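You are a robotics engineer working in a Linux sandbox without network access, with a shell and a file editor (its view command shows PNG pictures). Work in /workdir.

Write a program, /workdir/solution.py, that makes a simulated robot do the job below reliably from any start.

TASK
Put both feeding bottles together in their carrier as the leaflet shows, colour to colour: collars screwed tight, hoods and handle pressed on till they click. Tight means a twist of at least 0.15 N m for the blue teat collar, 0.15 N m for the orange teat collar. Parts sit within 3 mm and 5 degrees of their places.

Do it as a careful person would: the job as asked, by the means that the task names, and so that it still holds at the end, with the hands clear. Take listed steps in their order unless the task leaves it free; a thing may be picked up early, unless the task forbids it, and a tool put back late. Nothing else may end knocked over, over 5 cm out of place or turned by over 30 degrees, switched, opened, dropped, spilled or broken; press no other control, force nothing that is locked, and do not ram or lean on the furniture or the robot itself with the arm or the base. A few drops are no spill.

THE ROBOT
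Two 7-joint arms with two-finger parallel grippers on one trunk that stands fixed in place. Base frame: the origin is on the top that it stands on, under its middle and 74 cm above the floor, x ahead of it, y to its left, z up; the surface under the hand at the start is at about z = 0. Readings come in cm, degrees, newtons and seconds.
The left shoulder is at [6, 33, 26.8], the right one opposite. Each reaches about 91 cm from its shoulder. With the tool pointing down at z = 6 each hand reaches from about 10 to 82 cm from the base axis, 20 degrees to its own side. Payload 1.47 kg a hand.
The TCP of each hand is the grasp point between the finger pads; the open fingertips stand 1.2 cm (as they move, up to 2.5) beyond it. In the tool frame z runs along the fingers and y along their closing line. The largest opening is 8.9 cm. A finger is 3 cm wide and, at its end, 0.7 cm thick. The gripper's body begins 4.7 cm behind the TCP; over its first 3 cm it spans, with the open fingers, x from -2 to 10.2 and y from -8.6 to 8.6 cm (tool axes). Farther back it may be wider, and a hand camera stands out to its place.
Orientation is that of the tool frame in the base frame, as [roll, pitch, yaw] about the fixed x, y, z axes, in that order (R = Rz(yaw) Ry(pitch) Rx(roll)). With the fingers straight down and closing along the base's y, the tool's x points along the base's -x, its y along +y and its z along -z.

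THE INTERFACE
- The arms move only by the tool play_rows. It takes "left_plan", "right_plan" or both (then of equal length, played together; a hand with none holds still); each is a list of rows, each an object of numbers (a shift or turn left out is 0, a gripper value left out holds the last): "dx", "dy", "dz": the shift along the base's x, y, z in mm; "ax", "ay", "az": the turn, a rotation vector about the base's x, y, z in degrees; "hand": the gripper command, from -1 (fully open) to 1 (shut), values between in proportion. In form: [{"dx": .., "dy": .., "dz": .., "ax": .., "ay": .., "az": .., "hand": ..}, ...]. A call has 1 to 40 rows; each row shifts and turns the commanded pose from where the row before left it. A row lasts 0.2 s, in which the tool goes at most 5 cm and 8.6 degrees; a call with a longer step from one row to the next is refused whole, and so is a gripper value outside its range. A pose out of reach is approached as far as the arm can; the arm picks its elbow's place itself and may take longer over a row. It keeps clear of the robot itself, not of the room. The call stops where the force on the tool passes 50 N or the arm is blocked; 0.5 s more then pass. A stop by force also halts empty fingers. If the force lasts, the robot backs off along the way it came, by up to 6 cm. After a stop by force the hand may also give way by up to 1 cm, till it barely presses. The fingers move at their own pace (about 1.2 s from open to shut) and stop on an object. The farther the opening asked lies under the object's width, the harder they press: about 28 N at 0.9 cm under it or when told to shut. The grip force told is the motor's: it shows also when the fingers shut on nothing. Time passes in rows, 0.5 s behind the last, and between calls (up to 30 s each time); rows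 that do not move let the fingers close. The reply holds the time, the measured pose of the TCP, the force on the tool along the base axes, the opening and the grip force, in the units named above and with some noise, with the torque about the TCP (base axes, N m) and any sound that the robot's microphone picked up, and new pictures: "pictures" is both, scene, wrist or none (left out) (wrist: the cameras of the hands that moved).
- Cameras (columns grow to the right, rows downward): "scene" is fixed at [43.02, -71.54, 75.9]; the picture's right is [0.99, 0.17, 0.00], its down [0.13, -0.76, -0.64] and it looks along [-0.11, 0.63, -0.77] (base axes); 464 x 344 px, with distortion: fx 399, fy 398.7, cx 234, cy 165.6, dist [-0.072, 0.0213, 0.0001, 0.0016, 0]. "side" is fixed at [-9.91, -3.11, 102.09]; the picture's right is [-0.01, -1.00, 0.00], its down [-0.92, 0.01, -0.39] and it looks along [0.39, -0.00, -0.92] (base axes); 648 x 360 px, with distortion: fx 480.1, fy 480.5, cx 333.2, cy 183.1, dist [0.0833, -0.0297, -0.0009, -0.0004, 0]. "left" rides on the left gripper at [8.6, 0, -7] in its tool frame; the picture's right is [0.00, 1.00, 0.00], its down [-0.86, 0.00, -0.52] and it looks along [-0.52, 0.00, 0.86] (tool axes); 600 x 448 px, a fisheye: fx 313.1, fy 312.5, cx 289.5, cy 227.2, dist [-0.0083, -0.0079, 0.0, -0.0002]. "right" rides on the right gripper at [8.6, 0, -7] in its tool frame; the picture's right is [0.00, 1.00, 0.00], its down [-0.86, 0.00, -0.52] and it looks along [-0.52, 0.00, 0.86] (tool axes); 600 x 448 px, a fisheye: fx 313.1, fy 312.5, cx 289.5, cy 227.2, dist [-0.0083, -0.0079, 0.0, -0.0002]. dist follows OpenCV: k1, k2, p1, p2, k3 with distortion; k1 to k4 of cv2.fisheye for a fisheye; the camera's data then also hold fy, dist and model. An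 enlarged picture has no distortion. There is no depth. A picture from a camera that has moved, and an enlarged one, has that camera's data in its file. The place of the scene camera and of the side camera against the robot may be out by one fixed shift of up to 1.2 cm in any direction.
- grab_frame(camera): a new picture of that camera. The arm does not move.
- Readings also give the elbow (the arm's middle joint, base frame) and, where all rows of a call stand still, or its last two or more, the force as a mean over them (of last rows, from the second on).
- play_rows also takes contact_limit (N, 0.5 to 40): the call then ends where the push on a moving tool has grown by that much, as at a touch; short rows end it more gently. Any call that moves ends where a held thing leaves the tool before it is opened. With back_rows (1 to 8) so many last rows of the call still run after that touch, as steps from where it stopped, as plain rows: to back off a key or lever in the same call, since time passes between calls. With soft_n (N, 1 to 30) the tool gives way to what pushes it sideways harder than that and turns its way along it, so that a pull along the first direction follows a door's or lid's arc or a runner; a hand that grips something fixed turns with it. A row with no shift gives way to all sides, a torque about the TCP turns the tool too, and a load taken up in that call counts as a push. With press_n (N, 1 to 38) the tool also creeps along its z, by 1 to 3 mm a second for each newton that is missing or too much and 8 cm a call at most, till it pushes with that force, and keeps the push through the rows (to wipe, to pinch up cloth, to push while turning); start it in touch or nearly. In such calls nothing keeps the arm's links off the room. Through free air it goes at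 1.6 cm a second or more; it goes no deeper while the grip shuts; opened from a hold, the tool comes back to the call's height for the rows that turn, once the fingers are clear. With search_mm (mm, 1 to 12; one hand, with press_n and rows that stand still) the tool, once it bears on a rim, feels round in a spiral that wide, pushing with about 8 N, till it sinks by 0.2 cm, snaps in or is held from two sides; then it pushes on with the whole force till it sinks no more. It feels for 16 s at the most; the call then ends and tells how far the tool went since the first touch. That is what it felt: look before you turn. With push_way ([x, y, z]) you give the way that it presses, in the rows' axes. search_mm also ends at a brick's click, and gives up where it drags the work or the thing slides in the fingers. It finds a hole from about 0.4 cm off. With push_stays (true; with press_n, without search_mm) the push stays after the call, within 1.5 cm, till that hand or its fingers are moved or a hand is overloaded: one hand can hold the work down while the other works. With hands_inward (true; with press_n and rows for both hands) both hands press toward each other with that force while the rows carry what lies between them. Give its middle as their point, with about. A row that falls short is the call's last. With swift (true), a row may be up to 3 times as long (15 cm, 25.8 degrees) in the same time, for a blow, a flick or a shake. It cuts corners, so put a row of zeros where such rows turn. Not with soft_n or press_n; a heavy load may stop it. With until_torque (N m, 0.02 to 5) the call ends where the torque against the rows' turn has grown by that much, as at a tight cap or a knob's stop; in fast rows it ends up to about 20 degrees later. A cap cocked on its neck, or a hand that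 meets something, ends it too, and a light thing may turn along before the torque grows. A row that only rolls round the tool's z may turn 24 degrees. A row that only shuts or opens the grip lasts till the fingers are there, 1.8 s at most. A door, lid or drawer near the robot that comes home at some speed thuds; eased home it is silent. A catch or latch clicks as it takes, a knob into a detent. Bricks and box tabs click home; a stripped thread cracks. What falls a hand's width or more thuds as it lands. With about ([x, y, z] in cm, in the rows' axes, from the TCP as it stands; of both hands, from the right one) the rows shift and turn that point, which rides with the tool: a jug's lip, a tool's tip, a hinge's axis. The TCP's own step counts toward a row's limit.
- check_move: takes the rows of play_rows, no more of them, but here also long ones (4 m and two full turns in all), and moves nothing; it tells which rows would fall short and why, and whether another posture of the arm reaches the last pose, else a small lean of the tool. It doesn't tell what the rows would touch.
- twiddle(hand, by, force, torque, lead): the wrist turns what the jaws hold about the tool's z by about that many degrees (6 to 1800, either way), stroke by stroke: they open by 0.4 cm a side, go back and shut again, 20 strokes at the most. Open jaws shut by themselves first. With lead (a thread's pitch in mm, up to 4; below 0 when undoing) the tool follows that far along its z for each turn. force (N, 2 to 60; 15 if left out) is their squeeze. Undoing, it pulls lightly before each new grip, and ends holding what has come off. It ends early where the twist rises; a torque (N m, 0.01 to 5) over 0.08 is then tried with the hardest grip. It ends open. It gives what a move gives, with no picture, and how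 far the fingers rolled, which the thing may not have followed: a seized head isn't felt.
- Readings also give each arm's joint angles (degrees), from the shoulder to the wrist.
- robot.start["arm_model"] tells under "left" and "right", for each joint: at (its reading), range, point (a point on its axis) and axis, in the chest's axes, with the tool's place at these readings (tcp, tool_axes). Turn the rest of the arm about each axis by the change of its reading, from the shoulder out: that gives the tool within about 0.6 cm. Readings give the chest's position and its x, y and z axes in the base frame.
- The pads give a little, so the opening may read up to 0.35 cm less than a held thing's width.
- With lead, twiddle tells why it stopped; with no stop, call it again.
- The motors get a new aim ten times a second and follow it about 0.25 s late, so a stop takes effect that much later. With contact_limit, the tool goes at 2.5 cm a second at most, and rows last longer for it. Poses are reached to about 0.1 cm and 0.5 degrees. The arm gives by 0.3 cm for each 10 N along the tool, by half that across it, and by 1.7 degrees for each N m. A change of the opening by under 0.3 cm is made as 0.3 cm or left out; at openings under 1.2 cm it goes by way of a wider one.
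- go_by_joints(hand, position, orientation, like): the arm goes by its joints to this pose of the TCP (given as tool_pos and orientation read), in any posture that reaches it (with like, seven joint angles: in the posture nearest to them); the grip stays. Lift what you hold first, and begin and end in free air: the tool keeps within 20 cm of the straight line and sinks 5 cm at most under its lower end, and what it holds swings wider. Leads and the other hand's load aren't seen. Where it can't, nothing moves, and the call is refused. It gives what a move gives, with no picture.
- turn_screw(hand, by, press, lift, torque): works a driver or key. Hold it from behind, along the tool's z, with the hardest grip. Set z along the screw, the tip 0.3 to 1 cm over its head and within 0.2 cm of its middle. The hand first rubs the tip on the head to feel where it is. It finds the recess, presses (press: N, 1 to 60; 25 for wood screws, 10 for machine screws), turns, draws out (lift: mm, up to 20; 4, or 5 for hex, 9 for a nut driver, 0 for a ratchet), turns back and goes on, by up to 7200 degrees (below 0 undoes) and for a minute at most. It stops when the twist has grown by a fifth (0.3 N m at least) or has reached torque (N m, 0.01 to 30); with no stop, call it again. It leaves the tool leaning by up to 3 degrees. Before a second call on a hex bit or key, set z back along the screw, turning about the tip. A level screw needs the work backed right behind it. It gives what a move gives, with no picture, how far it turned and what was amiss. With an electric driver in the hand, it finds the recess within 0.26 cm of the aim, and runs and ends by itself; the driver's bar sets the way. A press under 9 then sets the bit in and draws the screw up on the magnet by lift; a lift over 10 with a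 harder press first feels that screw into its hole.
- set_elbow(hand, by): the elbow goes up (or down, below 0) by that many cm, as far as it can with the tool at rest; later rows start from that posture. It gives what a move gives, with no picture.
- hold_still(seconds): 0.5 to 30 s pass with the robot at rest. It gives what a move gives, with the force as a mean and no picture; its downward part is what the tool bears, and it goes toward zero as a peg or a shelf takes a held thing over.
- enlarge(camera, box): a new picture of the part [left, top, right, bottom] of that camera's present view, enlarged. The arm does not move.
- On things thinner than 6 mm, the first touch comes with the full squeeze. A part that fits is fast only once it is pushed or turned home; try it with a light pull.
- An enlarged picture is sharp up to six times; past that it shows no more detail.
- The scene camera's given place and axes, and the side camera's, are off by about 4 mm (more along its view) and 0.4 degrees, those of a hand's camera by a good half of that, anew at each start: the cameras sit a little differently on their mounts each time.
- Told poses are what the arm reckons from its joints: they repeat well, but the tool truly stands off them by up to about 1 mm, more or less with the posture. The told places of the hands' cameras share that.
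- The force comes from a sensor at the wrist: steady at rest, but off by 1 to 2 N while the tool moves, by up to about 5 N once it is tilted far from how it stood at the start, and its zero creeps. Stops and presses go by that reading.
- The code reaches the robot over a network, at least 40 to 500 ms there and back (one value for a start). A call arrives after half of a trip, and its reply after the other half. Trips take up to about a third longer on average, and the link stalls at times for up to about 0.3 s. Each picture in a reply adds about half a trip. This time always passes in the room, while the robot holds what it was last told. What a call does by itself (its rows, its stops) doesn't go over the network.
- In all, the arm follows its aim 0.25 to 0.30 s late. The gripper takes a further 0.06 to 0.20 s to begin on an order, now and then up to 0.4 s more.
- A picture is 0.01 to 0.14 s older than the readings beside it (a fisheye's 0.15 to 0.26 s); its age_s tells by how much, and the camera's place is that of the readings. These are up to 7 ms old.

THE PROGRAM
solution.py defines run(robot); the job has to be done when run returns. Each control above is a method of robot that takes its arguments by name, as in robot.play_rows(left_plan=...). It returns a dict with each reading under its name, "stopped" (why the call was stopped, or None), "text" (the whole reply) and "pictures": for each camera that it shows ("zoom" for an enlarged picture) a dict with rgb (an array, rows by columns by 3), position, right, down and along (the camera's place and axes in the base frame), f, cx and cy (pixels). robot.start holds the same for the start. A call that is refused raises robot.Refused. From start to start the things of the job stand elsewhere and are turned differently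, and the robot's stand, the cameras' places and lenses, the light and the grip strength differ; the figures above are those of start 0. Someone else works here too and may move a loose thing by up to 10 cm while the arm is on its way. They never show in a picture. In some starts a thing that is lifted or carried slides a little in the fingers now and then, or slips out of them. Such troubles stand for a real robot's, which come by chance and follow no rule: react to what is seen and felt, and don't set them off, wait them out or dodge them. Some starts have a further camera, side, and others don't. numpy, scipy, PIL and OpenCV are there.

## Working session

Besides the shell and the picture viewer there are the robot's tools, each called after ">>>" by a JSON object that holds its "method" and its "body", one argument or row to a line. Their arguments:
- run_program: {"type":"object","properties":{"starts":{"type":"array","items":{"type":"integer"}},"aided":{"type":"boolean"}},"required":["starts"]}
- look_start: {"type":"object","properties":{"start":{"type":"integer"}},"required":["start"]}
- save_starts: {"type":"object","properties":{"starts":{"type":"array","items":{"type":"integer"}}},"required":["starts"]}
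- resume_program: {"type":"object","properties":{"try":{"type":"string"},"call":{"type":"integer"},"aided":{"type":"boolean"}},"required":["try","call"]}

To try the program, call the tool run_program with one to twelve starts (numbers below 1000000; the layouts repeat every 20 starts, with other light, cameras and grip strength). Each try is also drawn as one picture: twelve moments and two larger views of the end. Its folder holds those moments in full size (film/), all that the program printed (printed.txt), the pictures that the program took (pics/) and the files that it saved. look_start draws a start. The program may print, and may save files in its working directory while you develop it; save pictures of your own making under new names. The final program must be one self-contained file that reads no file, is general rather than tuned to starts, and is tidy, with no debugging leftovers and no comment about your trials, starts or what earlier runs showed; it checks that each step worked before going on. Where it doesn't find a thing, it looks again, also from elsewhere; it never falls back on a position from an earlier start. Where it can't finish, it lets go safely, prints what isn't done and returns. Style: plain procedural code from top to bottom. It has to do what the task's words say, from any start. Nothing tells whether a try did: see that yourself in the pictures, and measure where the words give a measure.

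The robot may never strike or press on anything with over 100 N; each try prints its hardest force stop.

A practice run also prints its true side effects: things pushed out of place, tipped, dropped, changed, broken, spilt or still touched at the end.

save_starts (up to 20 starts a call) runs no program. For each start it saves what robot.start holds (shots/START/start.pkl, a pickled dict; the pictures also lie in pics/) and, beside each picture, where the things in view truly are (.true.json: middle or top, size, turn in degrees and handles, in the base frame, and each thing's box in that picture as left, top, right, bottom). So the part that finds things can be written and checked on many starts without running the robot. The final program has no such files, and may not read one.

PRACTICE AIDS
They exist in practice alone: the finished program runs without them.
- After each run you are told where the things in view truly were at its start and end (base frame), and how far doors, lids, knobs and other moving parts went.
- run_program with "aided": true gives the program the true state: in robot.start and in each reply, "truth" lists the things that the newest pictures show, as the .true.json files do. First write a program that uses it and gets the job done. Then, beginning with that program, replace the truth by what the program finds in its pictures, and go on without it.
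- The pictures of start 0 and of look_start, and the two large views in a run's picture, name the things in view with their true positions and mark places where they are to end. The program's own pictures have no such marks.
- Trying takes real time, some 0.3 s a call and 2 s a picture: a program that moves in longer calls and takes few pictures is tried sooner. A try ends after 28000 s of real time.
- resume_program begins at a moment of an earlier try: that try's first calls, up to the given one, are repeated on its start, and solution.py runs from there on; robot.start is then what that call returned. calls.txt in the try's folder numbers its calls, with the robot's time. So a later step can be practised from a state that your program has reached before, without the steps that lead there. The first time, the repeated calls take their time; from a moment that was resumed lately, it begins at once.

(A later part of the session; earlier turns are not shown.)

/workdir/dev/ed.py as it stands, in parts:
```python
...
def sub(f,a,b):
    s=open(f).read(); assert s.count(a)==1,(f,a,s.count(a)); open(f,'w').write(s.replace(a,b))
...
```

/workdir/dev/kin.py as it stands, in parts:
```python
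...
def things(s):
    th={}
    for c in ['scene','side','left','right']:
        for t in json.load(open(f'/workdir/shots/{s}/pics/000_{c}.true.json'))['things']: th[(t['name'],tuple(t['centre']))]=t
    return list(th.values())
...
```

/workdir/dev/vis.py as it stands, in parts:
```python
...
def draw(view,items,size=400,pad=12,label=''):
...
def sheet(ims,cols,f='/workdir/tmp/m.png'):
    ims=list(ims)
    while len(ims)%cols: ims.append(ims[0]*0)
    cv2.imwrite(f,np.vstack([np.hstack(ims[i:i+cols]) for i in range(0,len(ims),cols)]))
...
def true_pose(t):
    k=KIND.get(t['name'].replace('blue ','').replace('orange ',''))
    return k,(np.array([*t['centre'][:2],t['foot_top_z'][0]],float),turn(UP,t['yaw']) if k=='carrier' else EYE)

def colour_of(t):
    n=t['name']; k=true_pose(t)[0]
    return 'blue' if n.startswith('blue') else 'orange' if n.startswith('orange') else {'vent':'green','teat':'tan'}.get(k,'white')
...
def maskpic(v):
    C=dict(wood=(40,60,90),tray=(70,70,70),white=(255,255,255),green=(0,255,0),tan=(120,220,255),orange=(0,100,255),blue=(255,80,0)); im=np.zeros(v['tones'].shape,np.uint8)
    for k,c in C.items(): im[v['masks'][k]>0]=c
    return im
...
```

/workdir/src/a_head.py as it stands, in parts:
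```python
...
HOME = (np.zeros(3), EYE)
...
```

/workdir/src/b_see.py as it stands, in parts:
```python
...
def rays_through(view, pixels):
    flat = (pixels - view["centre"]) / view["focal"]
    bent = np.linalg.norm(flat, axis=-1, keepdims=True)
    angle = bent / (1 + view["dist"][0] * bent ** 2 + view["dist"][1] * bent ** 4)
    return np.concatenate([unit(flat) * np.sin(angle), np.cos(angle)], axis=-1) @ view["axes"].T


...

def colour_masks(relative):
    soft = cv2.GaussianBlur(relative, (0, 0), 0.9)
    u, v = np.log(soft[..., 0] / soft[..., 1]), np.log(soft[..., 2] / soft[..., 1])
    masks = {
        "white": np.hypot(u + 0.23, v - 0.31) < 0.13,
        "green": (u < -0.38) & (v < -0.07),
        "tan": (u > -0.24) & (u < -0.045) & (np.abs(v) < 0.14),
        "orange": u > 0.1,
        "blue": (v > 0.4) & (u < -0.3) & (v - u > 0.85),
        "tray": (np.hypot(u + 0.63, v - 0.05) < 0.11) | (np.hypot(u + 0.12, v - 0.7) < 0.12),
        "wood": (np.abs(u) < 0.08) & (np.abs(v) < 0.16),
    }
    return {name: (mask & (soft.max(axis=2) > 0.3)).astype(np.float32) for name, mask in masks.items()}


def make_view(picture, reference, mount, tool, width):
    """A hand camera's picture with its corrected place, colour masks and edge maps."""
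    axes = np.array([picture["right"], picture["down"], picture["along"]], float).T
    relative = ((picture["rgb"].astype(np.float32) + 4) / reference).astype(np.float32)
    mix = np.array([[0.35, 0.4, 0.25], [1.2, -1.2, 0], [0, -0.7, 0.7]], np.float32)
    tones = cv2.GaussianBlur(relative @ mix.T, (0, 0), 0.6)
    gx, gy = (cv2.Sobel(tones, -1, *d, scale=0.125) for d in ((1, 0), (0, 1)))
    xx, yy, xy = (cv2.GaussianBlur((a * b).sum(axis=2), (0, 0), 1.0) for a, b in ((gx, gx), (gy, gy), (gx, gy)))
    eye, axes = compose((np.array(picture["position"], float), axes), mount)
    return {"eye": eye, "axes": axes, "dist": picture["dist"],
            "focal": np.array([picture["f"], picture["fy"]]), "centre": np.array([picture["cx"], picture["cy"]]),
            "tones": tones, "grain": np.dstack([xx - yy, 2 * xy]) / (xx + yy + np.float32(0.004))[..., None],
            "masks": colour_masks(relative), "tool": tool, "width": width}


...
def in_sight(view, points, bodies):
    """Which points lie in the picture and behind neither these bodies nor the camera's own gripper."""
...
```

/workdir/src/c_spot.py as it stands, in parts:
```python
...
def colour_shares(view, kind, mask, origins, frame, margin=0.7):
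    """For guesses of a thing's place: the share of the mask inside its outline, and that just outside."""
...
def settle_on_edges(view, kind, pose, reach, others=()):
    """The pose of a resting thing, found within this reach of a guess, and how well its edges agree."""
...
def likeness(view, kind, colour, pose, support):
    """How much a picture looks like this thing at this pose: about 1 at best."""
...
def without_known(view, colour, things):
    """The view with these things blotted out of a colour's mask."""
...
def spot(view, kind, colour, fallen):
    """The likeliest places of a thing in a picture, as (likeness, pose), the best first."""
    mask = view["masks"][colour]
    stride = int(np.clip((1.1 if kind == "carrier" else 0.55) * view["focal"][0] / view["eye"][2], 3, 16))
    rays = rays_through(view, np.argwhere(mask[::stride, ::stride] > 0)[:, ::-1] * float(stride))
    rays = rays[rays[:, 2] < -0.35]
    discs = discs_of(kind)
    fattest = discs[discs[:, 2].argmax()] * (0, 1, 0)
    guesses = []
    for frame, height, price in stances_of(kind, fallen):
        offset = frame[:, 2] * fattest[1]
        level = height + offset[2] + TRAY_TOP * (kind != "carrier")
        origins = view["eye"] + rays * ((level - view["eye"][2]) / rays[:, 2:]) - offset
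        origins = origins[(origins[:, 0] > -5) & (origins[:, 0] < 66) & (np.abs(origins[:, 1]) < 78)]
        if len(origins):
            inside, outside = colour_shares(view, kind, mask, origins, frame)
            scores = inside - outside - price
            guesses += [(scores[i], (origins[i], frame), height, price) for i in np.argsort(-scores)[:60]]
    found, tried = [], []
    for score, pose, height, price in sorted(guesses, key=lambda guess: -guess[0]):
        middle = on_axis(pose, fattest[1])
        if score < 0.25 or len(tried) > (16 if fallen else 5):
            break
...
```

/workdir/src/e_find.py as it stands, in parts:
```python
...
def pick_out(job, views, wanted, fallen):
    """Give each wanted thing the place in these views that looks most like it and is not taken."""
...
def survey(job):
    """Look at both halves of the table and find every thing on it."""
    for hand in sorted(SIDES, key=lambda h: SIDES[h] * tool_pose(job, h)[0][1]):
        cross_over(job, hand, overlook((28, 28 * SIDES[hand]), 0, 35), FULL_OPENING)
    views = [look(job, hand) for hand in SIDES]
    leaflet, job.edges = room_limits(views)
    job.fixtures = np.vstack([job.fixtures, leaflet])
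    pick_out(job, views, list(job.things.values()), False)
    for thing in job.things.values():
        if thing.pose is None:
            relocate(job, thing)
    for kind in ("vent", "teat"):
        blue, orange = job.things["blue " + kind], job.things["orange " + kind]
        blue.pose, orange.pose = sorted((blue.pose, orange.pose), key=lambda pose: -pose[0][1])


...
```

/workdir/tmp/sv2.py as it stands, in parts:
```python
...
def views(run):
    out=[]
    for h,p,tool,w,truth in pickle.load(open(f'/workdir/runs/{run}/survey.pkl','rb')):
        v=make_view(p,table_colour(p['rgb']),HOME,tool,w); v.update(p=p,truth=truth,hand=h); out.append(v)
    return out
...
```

```bash
cd /workdir && for f in dev/ed.py dev/mk.sh dev/mkdrop.sh dev/probe.py dev/drop.py dev/summ.py dev/brief.sh dev/vis.py dev/dump.py dev/fits.py dev/jobs.py; do echo "=== $f"; cat $f; done; ls runs | tr '\n' ' '; df -h /workdir | tail -1
```

```text
=== dev/ed.py
A,B,C,D,E,F=['/workdir/src/'+n for n in 'a_head.py b_see.py c_spot.py d_arm.py e_find.py f_work.py'.split()]
def sub(f,a,b):
    s=open(f).read(); assert s.count(a)==1,(f,a,s.count(a)); open(f,'w').write(s.replace(a,b))
def between(f,a,b,new):
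    s=open(f).read(); i=s.index(a); j=s.index(b,i) if b else len(s); open(f,'w').write(s[:i]+new+s[j:])
=== dev/mk.sh
#!/bin/bash
cd /workdir; cat src/*.py dev/probe.py > solution.py; python3 -c "import ast;ast.parse(open('solution.py').read())" && echo built
=== dev/mkdrop.sh
#!/bin/bash
# usage: mkdrop.sh SEED "dict"
cd /workdir; (cat src/*.py dev/probe.py dev/drop.py; echo "_SEED = $1"; echo "_RATE = $2") > solution.py; python3 -c "import ast;ast.parse(open('solution.py').read())" && echo built
=== dev/probe.py


# ======== dev probe (not part of the final program)
import pickle as _pk, sys as _sys, time as _tm
np.set_printoptions(precision=2, suppress=True, linewidth=220)
_LOG = []
_G = {}
_REC = []
def _log(*a):
    _LOG.append(' '.join(str(x) for x in a))
class _Spy:
    def __init__(self, robot):
        self._r = robot; self.start = robot.start; self.Refused = robot.Refused; self.n = 0; self.truth = robot.start.get('truth')
        _REC.append(('start', {}, robot.start))
    def __getattr__(self, name):
        def call(**k):
            self.n += 1
            try:
                r = getattr(self._r, name)(**k)
            except self._r.Refused as e:
                _REC.append((name, k, str(e))); _log('  #%d %s REFUSED %s' % (self.n, name, e)); raise
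            _REC.append((name, k, r))
            if r.get('truth') and r.get('pictures'): self.truth = _G['truth'] = r['truth']
            h = k.get('hand') or ('left' if 'left_plan' in k else 'right')
            if h + '_tool_pos' in r:
                ex = {q: v for q, v in r.items() if not q.startswith(('left_', 'right_', 'chest', 'pictures', 'text', 'time_s', 'stopped', 'truth', 'left joints', 'right joints', 'head pan'))}
                opt = {q: v for q, v in k.items() if not q.endswith('_plan') and q not in ('hand', 'position', 'orientation', 'like')}
                _log('  #%d t%.0f %s%s n%d %s p%s o%s F%s Tz%.2f w%.2f/%.0f J%s %s %s' % (self.n, r['time_s'], h[0], '' if name == 'play_rows' else ' ' + name, len(k.get(h + '_plan', [])), opt or '', r[h + '_tool_pos'], r[h + '_orientation'][1:], np.round(r.get(h + '_mean force', r[h + '_ft_force']), 1).tolist(), r[h + '_torque'][2], r[h + '_grip_width'], r[h + '_grasp_force'], [int(x) for x in r[h + '_joint angles']], 'STOP ' + r['stopped'][:110] if r['stopped'] else '', ex or ''))
            return r
        return call
def _fmt(x):
    if isinstance(x, tuple) and len(x) == 2 and isinstance(x[1], np.ndarray) and x[1].shape == (3, 3):
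        return '<%s l%.1f h%.0f>' % (x[0], lean_of(x), heading(x[1][:, 2] if 1 < lean_of(x) < 179 else x[1][:, 0]))
    if isinstance(x, SimpleNamespace): return getattr(x, 'name', '')
    if isinstance(x, dict): return ''
    if isinstance(x, (tuple, list)): return '(' + ','.join(_fmt(y) for y in x[:4]) + ')'
    if isinstance(x, (float, np.floating)): return '%.2f' % x
    if isinstance(x, np.ndarray): return str(x) if x.size < 9 else 'arr'
    return str(x)
_NAMES = {'bottle': 'feeding bottle', 'vent': 'vent tube', 'teat': 'teat', 'collar': 'teat collar', 'hood': 'bottle hood', 'handle': 'carrier handle', 'carrier': 'bottle carrier'}
def _err(name, a):
    if not _G.get('truth') or name not in ('locate_part', 'locate_carrier', 'locate_stack', 'measure_grip', 'measure_seat'): return ''
    job = a[0]
    if name == 'locate_stack' and not (a[2] and stack_of(job, a[2])): return ''
    t = job.things['carrier'] if name == 'locate_carrier' else stack_of(job, a[2])[0] if name == 'locate_stack' else a[-1]
    if t.pose is None: return ''
    mid = on_axis(t.pose, 1.7 if t.kind == 'carrier' else SHAPES[t.kind]['height'] / 2)
    c = [x for x in _G['truth'] if x['name'] in (_NAMES[t.kind], t.colour + ' ' + _NAMES[t.kind])]
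    if not c: return 'ERR unseen'
    x = min(c, key=lambda x: np.linalg.norm(mid - x['centre']))
    return 'ERR %s %s tilt %.0f/%s' % (t.kind, ' '.join('%.2f' % e for e in mid - x['centre']), lean_of(t.pose), x['tilt'])
def _trace(name, enter=False):
    f = globals().get(name)
    if f is None: return
    def g(*a, **k):
        s = '%s(%s)' % (name, ' '.join(filter(None, (_fmt(x) for x in a))))
        if enter: _log('>>', s)
        try:
            r = f(*a, **k)
        except Exception as e:
            _log('!!', s, repr(e)); raise
        if not enter or r is not None: _log('<<' if enter else ' =', s[:150], '->', _fmt(r), _err(name, a))
        return r
    globals()[name] = g
for _n in 'survey calibrate fetch put_in fit_part run_down take_hold twist_tight aim tighten press_home relocate put_back'.split(): _trace(_n, True)
for _n in 'fit_mount locate_part locate_carrier locate_stack measure_grip measure_seat choose_grasp choose_placing choose_hold'.split(): _trace(_n)
_run = run
def run(robot):
    t0 = _tm.time()
    try:
        _run(_Spy(robot))
    finally:
        _log('real %.0f cpu %.0f' % (_tm.time() - t0, _tm.process_time()))
        if '_OFFLINE' not in globals():
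            open('log.txt', 'w').write('\n'.join(_LOG) + '\n'); _pk.dump(_REC, open('rec.pkl', 'wb'))
=== dev/drop.py


# ======== dev: forced drops
_PLAN = {}
_ARM = []
_aim0 = aim
def aim(job, hand, part):
    if not _PLAN:
        rng = _G['rng'] = np.random.default_rng(int(abs(job.start['left_tool_pos'][0] * 1000 + job.start['right_tool_pos'][1] * 77777)) + _SEED)
        _PLAN['-'] = 0
        for t in job.things.values():
            if t.kind != 'carrier' and rng.random() < _RATE.get(t.kind, 0): _PLAN[t.name] = rng.choice(list('ABCDE'), p=[0.08, 0.17, 0.5, 0.13, 0.12])
        _log('DROP plan', _PLAN and {k: str(v) for k, v in _PLAN.items()})
    if part.name in _PLAN: _ARM[:] = [_PLAN.pop(part.name), hand, part, job, False]
    return _aim0(job, hand, part)
class _Dropper:
    def __init__(self, robot):
        self._r = robot; self.start = robot.start; self.Refused = robot.Refused
    def __getattr__(self, name):
        f = getattr(self._r, name)
        def call(**k):
            if not _ARM: return f(**k)
            stage, hand, part, job, seen = _ARM
            if (k.get('hand') or ('left' if 'left_plan' in k else 'right')) != hand: return f(**k)
            _, width, _, squeeze = GRIPS[part.kind]
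            def drop(step=np.zeros(3)):
                _ARM.clear()
                row = dict(zip(('dx', 'dy', 'dz'), (10 * step).tolist()))
                self._r.play_rows(**{hand + '_plan': [dict(row, **grip_row(width + 1.3))] + [row] * 2 + [{}] * 3})
                r = self._r.play_rows(**{hand + '_plan': [grip_row(width - squeeze), {}]}, pictures='scene')
                t = [(x['name'], x['centre'], x['tilt']) for x in r.get('truth') or [] if x['name'] in (_NAMES[part.kind], part.colour + ' ' + _NAMES[part.kind])]
                _log('DROP', stage, part.name, np.round(r[hand + '_tool_pos']), t)
                return dict(r, stopped='the held thing left the tool')
            if stage == 'A' or (stage == 'B' and name == 'go_by_joints'): return drop()
            if stage == 'C' and name == 'go_by_joints':
                a, b = np.array(job.reply[hand + '_joint angles']), np.array(k['like'])
                s = _G['rng'].uniform(0.05, 0.75)
                p, R = arm_chain(job, hand, np.array([a + (b - a) * s, a + (b - a) * (s + 0.07)]))[:2]
                f(hand=hand, position=p[0].tolist(), orientation=Rotation.from_matrix(R[0]).as_euler('xyz', degrees=True).tolist(), like=(a + (b - a) * s).tolist())
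                return drop(p[1] - p[0])
            if stage == 'D' and seen and 'pictures' not in k: return drop()
            if stage == 'E' and 'contact_limit' in k: return drop()
            if 'pictures' in k: _ARM[4] = True
            return f(**k)
        return call
def run(robot):
    t0 = _tm.time()
    try:
        _run(_Dropper(_Spy(robot)))
    finally:
        _log('real %.0f cpu %.0f' % (_tm.time() - t0, _tm.process_time()))
        if '_OFFLINE' not in globals():
            open('log.txt', 'w').write('\n'.join(_LOG) + '\n'); _pk.dump(_REC, open('rec.pkl', 'wb'))
=== dev/summ.py
import sys,re,glob,numpy as np,pickle
from collections import defaultdict
E=defaultdict(list)
for d in sorted(glob.glob(f'/workdir/runs/{sys.argv[1]}_start*'),key=lambda d:int(d.split('start')[1])):
    L=open(d+'/log.txt').read().split('\n'); ev=[]; last=''
    for l in L:
        if l.startswith('  #'):
            last=l.split()[0]
            m=re.search(r"'heard': '([^']*)'",l)
            if m and m[1]!='snap': ev.append(f"{last}:{m[1]}"+(re.search(r"press_n': (\d+)",l)[1] if 'press_n' in l else ''))
            if 'search_mm' in l: ev.append(last+':search')
            if 'REFUSED' in l: ev.append(last+':'+l.split('REFUSED')[1][:100])
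            if 'leant' in l: ev.append(last+':LEANT')
            if 'out of reach' in l: ev.append(last+':reach')
            if 'STOP' in l and 'as much as was asked' not in l and 'torque' not in l.split('STOP')[1] and 'it sank and' not in l: ev.append(last+':'+re.sub(r'stopped in row \d+ \([a-z ]*\): ','',l.split('STOP')[1])[:70])
            continue
        m=re.match(r' = (\w+)\((.*?)\).* ERR (\w+) (\S+) (\S+) (\S+) tilt',l)
        if m:
            e=np.array(m.group(4,5,6),float); E[m[1],m[3]].append(e)
            if abs(e).max()>0.25: ev.append(f'{last}:{m[1]} {m[3]} err {e}')
        m=re.match(r' = measure_grip\((.*?)\) -> \((.*?),(.*?)\)',l)
        if m and (float(m[2])>0.3 or float(m[3])<0.55): ev.append(f'{last}:slid {m[1]} {m[2]} {m[3]}')
        if l.startswith('DROP') or '-> False' in l or '-> (False' in l or l.startswith('!!') or '>> relocate' in l: ev.append(last+':'+l.strip()[:90])
        if l.startswith('<< twist_tight'): ev.append('twist '+l.split('->')[1].strip())
        if l.startswith('real'): ev.append(l)
    n=sum(l.startswith('>> fetch') for l in L)
    print(d.split('/')[-1],'fetches',n,' | '.join(ev))
if len(sys.argv)>2:
  for k,v in sorted(E.items()): v=np.array(v); print(k,len(v),'med',np.median(v,0).round(2),'rms xy %.2f z %.2f'%(np.sqrt(np.mean(v[:,:2]**2)),np.sqrt(np.mean(v[:,2]**2))),'p90 %.2f'%np.percentile(np.hypot(*v[:,:2].T),90))
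=== dev/brief.sh
#!/bin/bash
# brief.sh RUN_startS pattern nlines
grep -A${3:-40} -m1 "$2" runs/$1/log.txt | sed -E "s/ Tz[-0-9.]+//; s/ J\[[^]]*\]//; s/stopped in row ([0-9]+) \([a-z ]*\): the force on the tool changed.*/touch r\1/; s/\{'contact_limit': ([0-9]+)\}/cl\1/; s/\{'pictures': '([a-z]+)'\}/PIC/; s/go_by_joints n0/J/; s/ t[0-9]+ / /; s/, /,/g" | cut -c1-${4:-150}
=== dev/vis.py
import sys,glob,pickle,time; sys.path.insert(0,'/workdir/dev')
import numpy as np,cv2
np.set_printoptions(precision=2,suppress=True,linewidth=200)
def load_src(G,files=None):
    for f in sorted(glob.glob('/workdir/src/*.py')): exec(compile(open(f).read(),f,'exec'),G)
load_src(globals())
NOMOUNT=(np.zeros(3),np.eye(3))
def view_of(f,mount=NOMOUNT,ref=None):
    p=pickle.load(open(f,'rb')) if isinstance(f,str) else f
    t=p['tool']; t=(t[0],t[1].as_matrix() if hasattr(t[1],'as_matrix') else t[1])
    v=make_view(p,table_colour(p['rgb']) if ref is None else ref,mount,t,p['w']); v['p']=p; return v
def draw(view,items,size=400,pad=12,label=''):
    P=[];C=[]
    for kind,pose,others in items:
        pts,tan=model_edges(view,model_of(kind) if isinstance(kind,str) else kind,pose,others)
        if not len(pts): continue
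        g,f,_=measure_edges(view,pts,tan,2); P.append(project(view,pts)); C.append(f&(abs(g)<1))
    if not P: return np.zeros((size,size,3),np.uint8)
    P=np.concatenate(P);C=np.concatenate(C); c=(P.min(0)+P.max(0))/2; s=size/((P.max(0)-P.min(0)).max()+2*pad)
    M=np.array([[s,0,size/2-s*c[0]],[0,s,size/2-s*c[1]]]); im=cv2.warpAffine(cv2.convertScaleAbs(view['p']['rgb'][:,:,::-1],alpha=1.3),M,(size,size),flags=cv2.INTER_CUBIC)
    for q,ok in zip(P*s+M[:,2],C): cv2.circle(im,tuple((q*8).round().astype(int)),8,(0,255,0) if ok else (0,0,255),-1,cv2.LINE_AA,3)
    cv2.putText(im,label,(3,13),0,0.45,(0,255,255),1); return im
def sheet(ims,cols,f='/workdir/tmp/m.png'):
    ims=list(ims)
    while len(ims)%cols: ims.append(ims[0]*0)
    cv2.imwrite(f,np.vstack([np.hstack(ims[i:i+cols]) for i in range(0,len(ims),cols)]))
KIND={'feeding bottle':'bottle','vent tube':'vent','teat':'teat','teat collar':'collar','bottle hood':'hood','carrier handle':'handle','bottle carrier':'carrier'}
def true_pose(t):
    k=KIND.get(t['name'].replace('blue ','').replace('orange ',''))
    return k,(np.array([*t['centre'][:2],t['foot_top_z'][0]],float),turn(UP,t['yaw']) if k=='carrier' else EYE)

def colour_of(t):
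    n=t['name']; k=true_pose(t)[0]
    return 'blue' if n.startswith('blue') else 'orange' if n.startswith('orange') else {'vent':'green','teat':'tan'}.get(k,'white')
def rec_of(run): return pickle.load(open(f'/workdir/runs/{run}/rec.pkl','rb'))
def tool_of(r,h): return np.array(r[h+'_tool_pos']),Rotation.from_euler('xyz',r[h+'_orientation'],degrees=True).as_matrix()
def views_of(run,mounts=None,count=999):
    out=[];ref={}
    for n,(name,k,r) in enumerate(rec_of(run)):
        if name=='start' or isinstance(r,str) or len(out)>=count: continue
        for h,p in r.get('pictures',{}).items():
            if h in SIDES:
                ref.setdefault(h,table_colour(p['rgb'])); v=make_view(p,ref[h],(mounts or {}).get(h,HOME),tool_of(r,h),r[h+'_grip_width']); v.update(p=p,hand=h,n=n,truth=r.get('truth')); out.append(v)
    return out
def pic(run,ns,cols=3,s=1.0,f='/workdir/tmp/m.png'):
    R=rec_of(run); ims=[]
    for n in ns:
        for h,p in R[n][2]['pictures'].items():
            im=cv2.resize(cv2.convertScaleAbs(p['rgb'][:,:,::-1],alpha=1.25),None,fx=s,fy=s,interpolation=cv2.INTER_AREA if s<1 else cv2.INTER_CUBIC); cv2.putText(im,f'{run} #{n} {h}',(4,14),0,0.45,(0,255,255),1); ims.append(im)
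    sheet(ims,cols,f)
def maskpic(v):
    C=dict(wood=(40,60,90),tray=(70,70,70),white=(255,255,255),green=(0,255,0),tan=(120,220,255),orange=(0,100,255),blue=(255,80,0)); im=np.zeros(v['tones'].shape,np.uint8)
    for k,c in C.items(): im[v['masks'][k]>0]=c
    return im
import json
def old_views(run):
    out=[];ref={}
    for f in sorted(glob.glob(f'/workdir/runs/{run}/pics/*.json')):
        h=f[:-5].split('_')[-1]
        if h not in SIDES or '/000_' in f: continue
        p={k:(np.array(x) if isinstance(x,list) else x) for k,x in json.load(open(f)).items()}; p['rgb']=cv2.imread(f[:-4]+'png')[:,:,::-1].copy()
        ax=np.array([p['right'],p['down'],p['along']]).T; M=np.array([[0,1,0],[-.8563,0,-.5165],[-.5165,0,.8563]]).T; R=ax@M.T
        ref.setdefault(h,table_colour(p['rgb'])); v=make_view(p,ref[h],HOME,(p['position']-R@[8.63,0,-6.97],R),8.88); v.update(p=p,hand=h); out.append(v)
    return out
=== dev/dump.py
# replay with the program that made the run, and save the job's state at every look
import sys,copy,pickle,inspect; sys.path.insert(0,'/workdir/dev')
from replay import *
for run_ in sys.argv[1:]:
    prog=f'/workdir/runs/{run_}/solution.py'
    G={'_OFFLINE':1}; exec(compile(open(prog).read(),prog,'exec'),G)
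    out=[]; rb=Replay(run_); f=G['look']
    def g(job,hand):
        v=f(job,hand); fr=inspect.currentframe().f_back; name=fr.f_code.co_name
        if name=='face_carrier': fr=fr.f_back
        t=fr.f_locals.get('part') or fr.f_locals.get('thing')
        out.append(dict(f=name,n=rb.n,hand=hand,mount=job.mounts[hand],ref=job.table_colours[hand],things=copy.deepcopy(job.things),blue_end=job.blue_end,arg=[getattr(t,'name',None)],fixtures=job.fixtures,edges=job.edges))
        return v
    G['look']=g
    try: G['run'](rb)
    except Diverged as e: print('diverged',e,len(rb.R))
    pickle.dump(out,open(f'/workdir/runs/{run_}/fits.pkl','wb')); print(run_,len(out))
=== dev/fits.py
from vis import *
import copy
_NAMES = {'bottle': 'feeding bottle', 'vent': 'vent tube', 'teat': 'teat', 'collar': 'teat collar', 'hood': 'bottle hood', 'handle': 'carrier handle', 'carrier': 'bottle carrier'}
def truth_of(truth,t,pose=None):
    pose=pose or t.pose
    mid=on_axis(pose,1.7 if t.kind=='carrier' else SHAPES[t.kind]['height']/2)
    c=[x for x in truth if x['name'] in (_NAMES[t.kind],t.colour+' '+_NAMES[t.kind])]
    if not c: return None,None
    x=min(c,key=lambda x:np.linalg.norm(mid-x['centre'])); return mid-x['centre'],x
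def cases(runs,names):
    for run in runs:
        R=rec_of(run)
        for c in pickle.load(open(f'/workdir/runs/{run}/fits.pkl','rb')):
            if c['f'] not in names: continue
            r=R[c['n']][2]; h=c['hand']; p=r['pictures'][h]
            v=make_view(p,c['ref'],c['mount'],tool_of(r,h),r[h+'_grip_width']); v.update(p=p,hand=h,n=c['n'],truth=r.get('truth'),run=run)
            job=new_job(SimpleNamespace(start=R[0][2])); fresh=job.things
            job.fixtures=c.get('fixtures',job.fixtures); job.edges=c.get('edges',job.edges); job.things=c['things']; job.blue_end=c['blue_end']; job.reply=r
            for k,t in job.things.items():
                for a,b in vars(fresh[k]).items():
                    if not hasattr(t,a): setattr(t,a,b)
            yield c,job,v
R18=[f'018_start{s}' for s in (0,2,3,4,5,6)]
=== dev/jobs.py
from vis import *
import os,copy
RUNS={}
for r in ('018','019','021'):
    for d in glob.glob(f'/workdir/runs/{r}_start*'): RUNS[int(d.split('start')[1])%20]=os.path.basename(d)
def surveyed(layout):
    f=f'/workdir/tmp/job{layout}.pkl'
    if not os.path.exists(f):
        run=RUNS[layout]; R=rec_of(run); st={k:v for k,v in R[0][2].items() if k!='pictures'}
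        job=new_job(SimpleNamespace(start=st)); V=views_of(run,count=2)
        leaflet,job.edges=room_limits(V); job.fixtures=np.vstack([job.fixtures,leaflet]); pick_out(job,V,list(job.things.values()),False)
        for kind in ("vent","teat"):
            b,o=job.things["blue "+kind],job.things["orange "+kind]
            if b.pose is not None and o.pose is not None: b.pose,o.pose=sorted((b.pose,o.pose),key=lambda p:-p[0][1])
        pickle.dump(job,open(f,'wb'))
    return pickle.load(open(f,'rb'))
def seat(job,kinds):
    for t in job.things.values():
        if t.kind in kinds: t.pose=upright(*socket_of(job,t.bottle)[:2],SEATS[t.kind]); t.seated=True
002_start1 003_start0 004_start0 005_start0 006_start0 007_start0 008_start12 008_start17 008_start3 008_start7 009_start0 009_start7 011_start0 012_start0 013_start0 013_start1 013_start12 013_start13 013_start15 013_start19 013_start2 013_start4 013_start5 013_start9 014_start0 014_start1 015_start0 016_start0 017_start1 018_start0 018_start2 018_start3 018_start4 018_start5 018_start6 019_start1 019_start10 019_start11 019_start12 019_start13 019_start14 019_start15 019_start16 019_start17 019_start7 019_start8 019_start9 020_start17 021_start18 021_start19 021_start21 021_start23 021_start25 021_start26 021_start29 021_start31 021_start32 021_start33 021_start35 021_start37 022_start40 022_start41 022_start42 022_start43 022_start44 022_start45 022_start46 022_start47 022_start48 022_start49 022_start53 022_start55 /dev/vda        252G  5.9G   76G   8% /
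```

```bash
cd /workdir && cat tmp/sv2.py tmp/t31.py; ls runs/022_start48 runs/022_start48/pics | head -40
```

```text
import sys; sys.path.insert(0,'/workdir/dev')
from vis import *
from collections import defaultdict
from multiprocessing import Pool
def views(run):
    out=[]
    for h,p,tool,w,truth in pickle.load(open(f'/workdir/runs/{run}/survey.pkl','rb')):
        v=make_view(p,table_colour(p['rgb']),HOME,tool,w); v.update(p=p,truth=truth,hand=h); out.append(v)
    return out
def one(run):
    V=views(run); T={}
    for v in V:
        for t in v['truth']:
            k,pose=true_pose(t)
            if k: T[k,colour_of(t),pose[0][1]>0 if k in('vent','teat') else 0]=pose
    res=[]
    for kind,colour in sorted({k[:2] for k in T}):
        c=[(s-0.005*np.linalg.norm((p[0]-v['eye'])[:2]),p,v) for v in V for s,p in spot(v,kind,colour,False)]
        true=[p for k,p in T.items() if k[:2]==(kind,colour)]
        same=[p for k,p in T.items() if k[1]==colour]
        false=max([s for s,p,v in c if all(np.linalg.norm((p[0]-q[0])[:2])>3.6 for q in same)]+[0])
        for q in true:
            res.append((kind,colour,max([s for s,p,v in c if np.linalg.norm((p[0]-q[0])[:2])<1.5]+[0]),false,run))
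    return res
if __name__=='__main__':
    runs=[f.split('/')[-2] for f in sorted(glob.glob('/workdir/runs/*/survey.pkl'))]
    A=defaultdict(list)
    for res in Pool(2).map(one,runs):
        for k,c,s,f,run in res: A[k,c].append((s,f,run))
    for k,v in sorted(A.items()):
        v.sort(); print(k,len(v),'true low:',' '.join('%.2f(%s)'%(s,r[1:3]+r[9:]) for s,f,r in v[:5]),'med %.2f'%v[len(v)//2][0],'false high:',' '.join('%.2f'%f for f in sorted([x[1] for x in v])[-3:]))
import sys; sys.path.insert(0,'/workdir/dev')
from fits import *
RUNS=sys.argv[1:]
for c,job,v in cases(RUNS,['relocate']):
    t=job.things[c['arg'][0]]
    if t.kind=='carrier': continue
    t0=time.time(); t.pose=None; pick_out(job,[v],[t],True)
    tr=[(x['centre'],x['tilt']) for x in v['truth'] if x['name'] in (_NAMES[t.kind],t.colour+' '+_NAMES[t.kind]) and x['centre'][2]<8] if 0 else None
    if t.pose is None: print(v['run'],c['n'],t.name,'none'); continue
    e,x=truth_of(v['truth'],t); print(v['run'],c['n'],t.name,e,'%.0f'%lean_of(t.pose),x and x['tilt'],'%.1fs'%(time.time()-t0))
runs/022_start48:
calls.txt
film
film.png
fits.pkl
log.txt
pics
printed.txt
rec.pkl
solution.py
survey.pkl

runs/022_start48/pics:
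000_left.json
000_left.png
000_right.json
000_right.png
000_scene.json
000_scene.png
000_side.json
000_side.png
004_left.json
004_left.png
005_right.json
005_right.png
009_left.json
009_left.png
011_left.json
011_left.png
015_right.json
015_right.png
019_left.json
019_left.png
023_right.json
023_right.png
027_right.json
027_right.png
032_right.json
032_right.png
037_left.json
```

```bash
cd /workdir && cat > tmp/sv3.py <<'EOF'
import sys; sys.path.insert(0,'/workdir/dev'); sys.path.insert(0,'/workdir/tmp')
from sv2 import *
ims=[]
for run,kind,colour in [('019_start8','bottle','orange'),('022_start48','bottle','orange'),('021_start35','handle','white'),('022_start48','handle','white')]:
    V=views(run)
    for v in V:
        if v['hand']!='right': continue
        for t in v['truth']:
            k,pose=true_pose(t)
            if k==kind and colour_of(t)==colour:
                p,s=settle_on_edges(v,kind,pose,0.6)
                i,o=colour_shares(v,kind,v['masks'][colour],p[0][None],p[1])
                g=colour_shares(v,kind,np.maximum(v['masks']['tray'],v['masks']['wood']),p[0][None],p[1],1.2)[1]
                print(run,kind,pose[0],p[0],'sup %.2f in %.2f out %.2f ground %.2f like %.2f'%(s,i[0],o[0],g[0],likeness(v,kind,colour,p,s)),[(round(a,2),b[0]) for a,b in spot(v,kind,colour,False)][:4])
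                ims.append(draw(v,[(kind,p,[])],300,30,run))
                w=dict(v,p=dict(rgb=maskpic(v)[:,:,::-1])); ims.append(draw(w,[(kind,p,[])],300,30,run))
sheet(ims,4)
EOF
python3 tmp/sv3.py
```

```text
019_start8 bottle [ 36.6 -31.1   0.4] [ 36.6  -31.19   0.4 ] sup 0.79 in 0.78 out 0.00 ground 1.00 like 0.78 [(np.float64(0.48), array([ 24.58, -18.65,   0.4 ])), (np.float64(0.33), array([ 27.02, -20.87,   0.4 ]))]
022_start48 bottle [ 36.6 -31.    0.4] [ 36.92 -30.84   0.4 ] sup 0.94 in 0.65 out 0.00 ground 1.00 like 0.78 [(np.float64(0.43), array([ 24.36, -18.87,   0.4 ]))]
021_start35 handle [ 39.  -47.1   0.6] [ 39.32 -47.47   0.6 ] sup 0.91 in 0.75 out 0.00 ground 1.00 like 0.82 [(np.float64(0.51), array([ 25.56, -13.81,   0.6 ])), (np.float64(0.45), array([ 47.91, -29.22,   0.6 ])), (np.float64(0.38), array([ 11.68, -50.53,   0.6 ])), (np.float64(0.37), array([ 19.62, -74.58,   0.6 ]))]
022_start48 handle [ 44.4 -29.2   0.6] [ 44.8  -28.94   0.6 ] sup 0.81 in 0.57 out 0.00 ground 0.92 like 0.68 [(np.float64(0.64), array([31.68, -0.3 ,  0.6 ])), (np.float64(0.44), array([ 52.58, -59.85,   0.6 ])), (np.float64(0.37), array([12.06, -4.78,  0.6 ])), (np.float64(0.31), array([51.57, -0.87,  0.6 ]))]
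```

View /workdir/tmp/m.png

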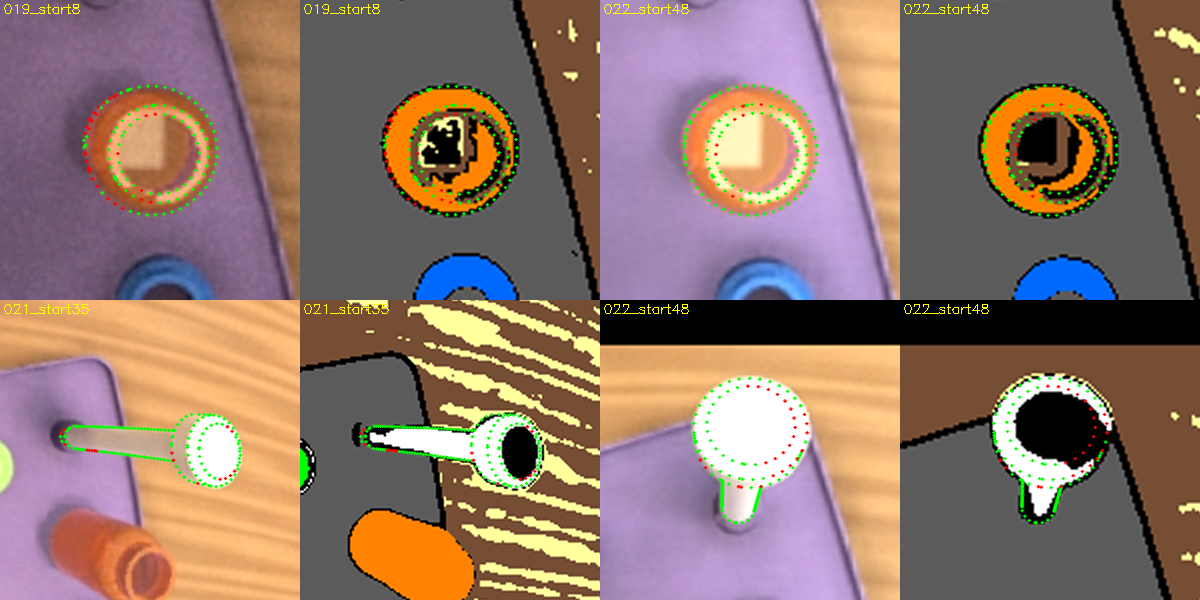

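```bash
cd /workdir && cat > tmp/ed32.py <<'EOF'
import sys; sys.path.insert(0,'/workdir/dev')
from ed import *
sub(B,'def colour_masks(relative):\n    soft = cv2.GaussianBlur(relative, (0, 0), 0.9)\n','def colour_masks(relative, reference):\n    soft = cv2.GaussianBlur(relative, (0, 0), 0.9)\n    glare = (soft * reference).min(axis=2) > 225\n')
sub(B,'"white": np.hypot(u + 0.23, v - 0.31) < 0.13,','"white": (np.hypot(u + 0.23, v - 0.31) < 0.13) | glare,')
sub(B,'colour_masks(relative), "tool"','colour_masks(relative, reference), "tool"')
sub(C,'    rays = rays_through(view, np.argwhere(mask[::stride, ::stride] > 0)[:, ::-1] * float(stride))\n',
 '    seeds = cv2.morphologyEx(mask[::stride, ::stride], cv2.MORPH_CLOSE, np.ones((7, 7), np.uint8))\n    rays = rays_through(view, np.argwhere(seeds > 0)[:, ::-1] * float(stride))\n')
EOF
python3 tmp/ed32.py; export OMP_NUM_THREADS=1; time python3 tmp/sv2.py
```

```text
('bottle', 'blue') 42 true low: 0.75(183) 0.78(2243) 0.80(2248) 0.80(2123) 0.80(1912) med 0.87 false high: 0.30 0.31 0.33
('bottle', 'orange') 42 true low: 0.72(1912) 0.73(2246) 0.74(2241) 0.74(2126) 0.74(2132) med 0.82 false high: 0.27 0.28 0.30
('carrier', 'white') 42 true low: 0.79(2244) 0.80(2118) 0.80(2253) 0.81(1914) 0.81(180) med 0.85 false high: 0.36 0.36 0.39
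('collar', 'blue') 42 true low: 0.79(2135) 0.79(2247) 0.80(197) 0.80(199) 0.81(2126) med 0.83 false high: 0.46 0.47 0.47
('collar', 'orange') 42 true low: 0.72(1915) 0.75(2249) 0.76(2253) 0.76(2123) 0.77(198) med 0.81 false high: 0.47 0.50 0.51
('handle', 'white') 42 true low: 0.62(2242) 0.66(2121) 0.68(2132) 0.68(191) 0.69(1910) med 0.78 false high: 0.59 0.59 0.61
('hood', 'blue') 42 true low: 0.70(2243) 0.70(2241) 0.74(2121) 0.76(191) 0.77(197) med 0.85 false high: 0.45 0.45 0.48
('hood', 'orange') 42 true low: 0.75(2255) 0.75(2133) 0.76(2247) 0.76(2137) 0.76(2125) med 0.81 false high: 0.46 0.46 0.50
('teat', 'tan') 84 true low: 0.79(197) 0.79(2243) 0.79(2247) 0.79(2135) 0.79(2123) med 0.85 false high: 0.35 0.36 0.36
('vent', 'green') 84 true low: 0.72(2123) 0.72(2243) 0.73(183) 0.84(198) 0.84(2248) med 0.90 false high: 0.00 0.00 0.00
real	0m53.631s
user	1m28.687s
sys	0m2.752s
```

```bash
cd /workdir && cat > tmp/sv4.py <<'EOF'
import sys; sys.path.insert(0,'/workdir/dev'); sys.path.insert(0,'/workdir/tmp')
from sv2 import *
def one(run):
    V=views(run); T={}
    for v in V:
        for t in v['truth']:
            k,pose=true_pose(t)
            if k in('carrier','handle'): T[k]=pose
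    car=SimpleNamespace(kind='carrier',pose=T['carrier'])
    c=[(s-0.005*np.linalg.norm((p[0]-v['eye'])[:2]),p,i) for i,v in enumerate(V) for s,p in spot(without_known(v,'white',[car]),'handle','white',False)]
    tr=max([x for x in c if np.linalg.norm((x[1][0]-T['handle'][0])[:2])<1.5],key=lambda x:x[0])
    fa=max([x for x in c if np.linalg.norm((x[1][0]-T['handle'][0])[:2])>3.6]+[(0,HOME,0)],key=lambda x:x[0])
    return run,tr,fa
if __name__=='__main__':
    runs=[f.split('/')[-2] for f in sorted(glob.glob('/workdir/runs/*/survey.pkl'))]
    A=Pool(2).map(one,runs); ims=[]
    for j,sg in ((1,1),(2,-1)):
        for a in sorted(A,key=lambda a:sg*a[j][0])[:4]:
            print(a[0],j,'%.2f'%a[j][0],a[j][1][0]); v=views(a[0])[a[j][2]]
            ims.append(draw(v,[('handle',a[j][1],[])],260,30,a[0]+' %.2f'%a[j][0]))
    sheet(ims,4)
EOF
export OMP_NUM_THREADS=1; python3 tmp/sv4.py
```

```text
022_start42 1 0.62 [ 41.38 -40.96   0.6 ]
021_start21 1 0.66 [ 42.83 -36.72   0.6 ]
021_start32 1 0.68 [ 39.84 -34.14   0.6 ]
019_start1 1 0.68 [ 42.88 -36.52   0.6 ]
019_start13 2 0.59 [14.52 -8.69  0.6 ]
022_start55 2 0.45 [ 47.88 -29.05   0.6 ]
021_start35 2 0.40 [ 47.91 -29.22   0.6 ]
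022_start47 2 0.40 [47.15 22.98  0.6 ]
```

View /workdir/tmp/m.png

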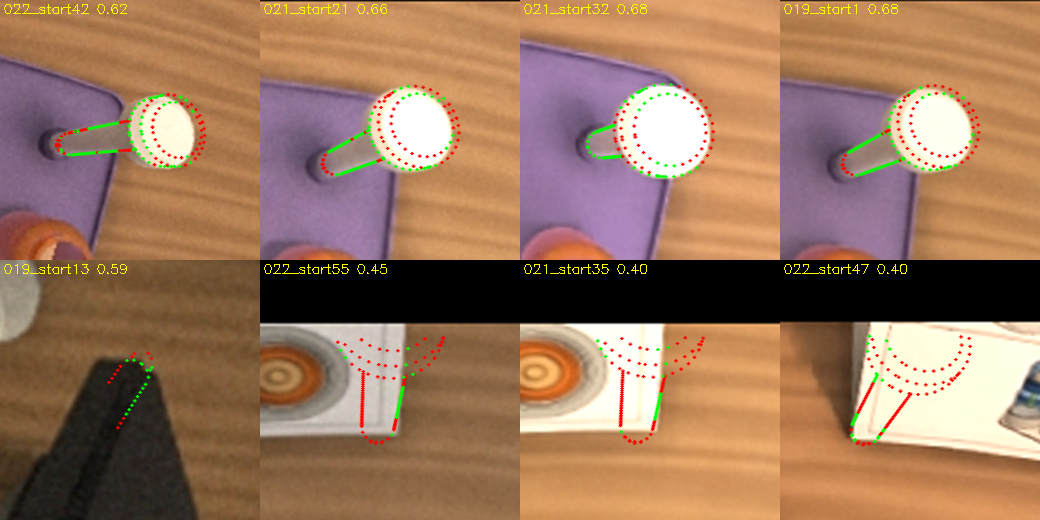

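```bash
cd /workdir && cat > tmp/ed33.py <<'EOF'
import sys; sys.path.insert(0,'/workdir/dev')
from ed import *
sub(C,'        origins = origins[(origins[:, 0] > -5) & (origins[:, 0] < 66) & (np.abs(origins[:, 1]) < 78)]\n',
'        on_table = (origins[:, 0] > -5) & (origins[:, 0] < 66) & (np.abs(origins[:, 1]) < 78)\n        origins = origins[on_table & in_sight(view, origins + offset, [])]\n')
sub(E,'    pick_out(job, views, list(job.things.values()), False)\n','    carrier, *parts = job.things.values()\n    for wanted in ([carrier], parts):\n        pick_out(job, views, wanted, False)\n')
EOF
python3 tmp/ed33.py; export OMP_NUM_THREADS=1; python3 tmp/sv4.py; python3 - <<'EOF'
import pickle,glob
for f in sorted(glob.glob('/workdir/runs/*/survey.pkl')):
    S=pickle.load(open(f,'rb'))
    print([t['tilt'] for s in S for t in s[4] if t['name'] in('carrier handle','vent tube')],end=' ')
EOF
```

```text
022_start42 1 0.62 [ 41.38 -40.96   0.6 ]
021_start21 1 0.66 [ 42.83 -36.72   0.6 ]
021_start32 1 0.68 [ 39.84 -34.14   0.6 ]
019_start1 1 0.68 [ 42.88 -36.52   0.6 ]
019_start13 2 0.46 [ 48.86 -20.07   0.6 ]
022_start55 2 0.45 [ 47.88 -29.05   0.6 ]
021_start35 2 0.40 [ 47.91 -29.22   0.6 ]
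019_start7 2 0.40 [47.27 22.74  0.6 ]
[0, 0, 0, 0, 0, 0] [0, 0, 0, 0, 0, 0] [0, 0, 0, 0, 0, 0] [0, 0, 0, 0, 0, 0] [0, 0, 0, 0, 0, 0] [0, 0, 0, 0, 0, 0] [0, 0, 0, 0, 0, 0] [0, 0, 0, 0, 0, 0] [0, 0, 0, 0, 0, 0] [0, 0, 0, 0, 0, 0] [0, 0, 0, 0, 0, 0] [0, 0, 0, 0, 0, 0] [0, 0, 0, 0, 0, 0] [0, 0, 0, 0, 0, 0] [0, 0, 0, 0, 0, 0] [0, 0, 0, 0, 0, 0] [0, 0, 0, 0, 0, 0] [0, 0, 0, 0, 0, 0] [0, 0, 0, 0, 0, 0] [0, 0, 0, 0, 0, 0] [0, 0, 0, 0, 0, 0] [0, 0, 0, 0, 0, 0] [0, 0, 0, 0, 0, 0] [0, 0, 0, 0, 0, 0] [0, 0, 0, 0, 0, 0] [0, 0, 0, 0, 0, 0] [0, 0, 0, 0, 0, 0] [0, 0, 0, 0, 0, 0] [0, 0, 0, 0, 0, 0] [0, 0, 0, 0, 0, 0] [0, 0, 0, 0, 0, 0] [0, 0, 0, 0, 0, 0] [0, 0, 0, 0, 0, 0] [0, 0, 0, 0, 0, 0] [0, 0, 0, 0, 0, 0] [0, 0, 0, 0, 0, 0] [0, 0, 0, 0, 0, 0] [0, 0, 0, 0, 0, 0] [0, 0, 0, 0, 0, 0] [0, 0, 0, 0, 0, 0] [0, 0, 0, 0, 0, 0] [0, 0, 0, 0, 0, 0] 
```

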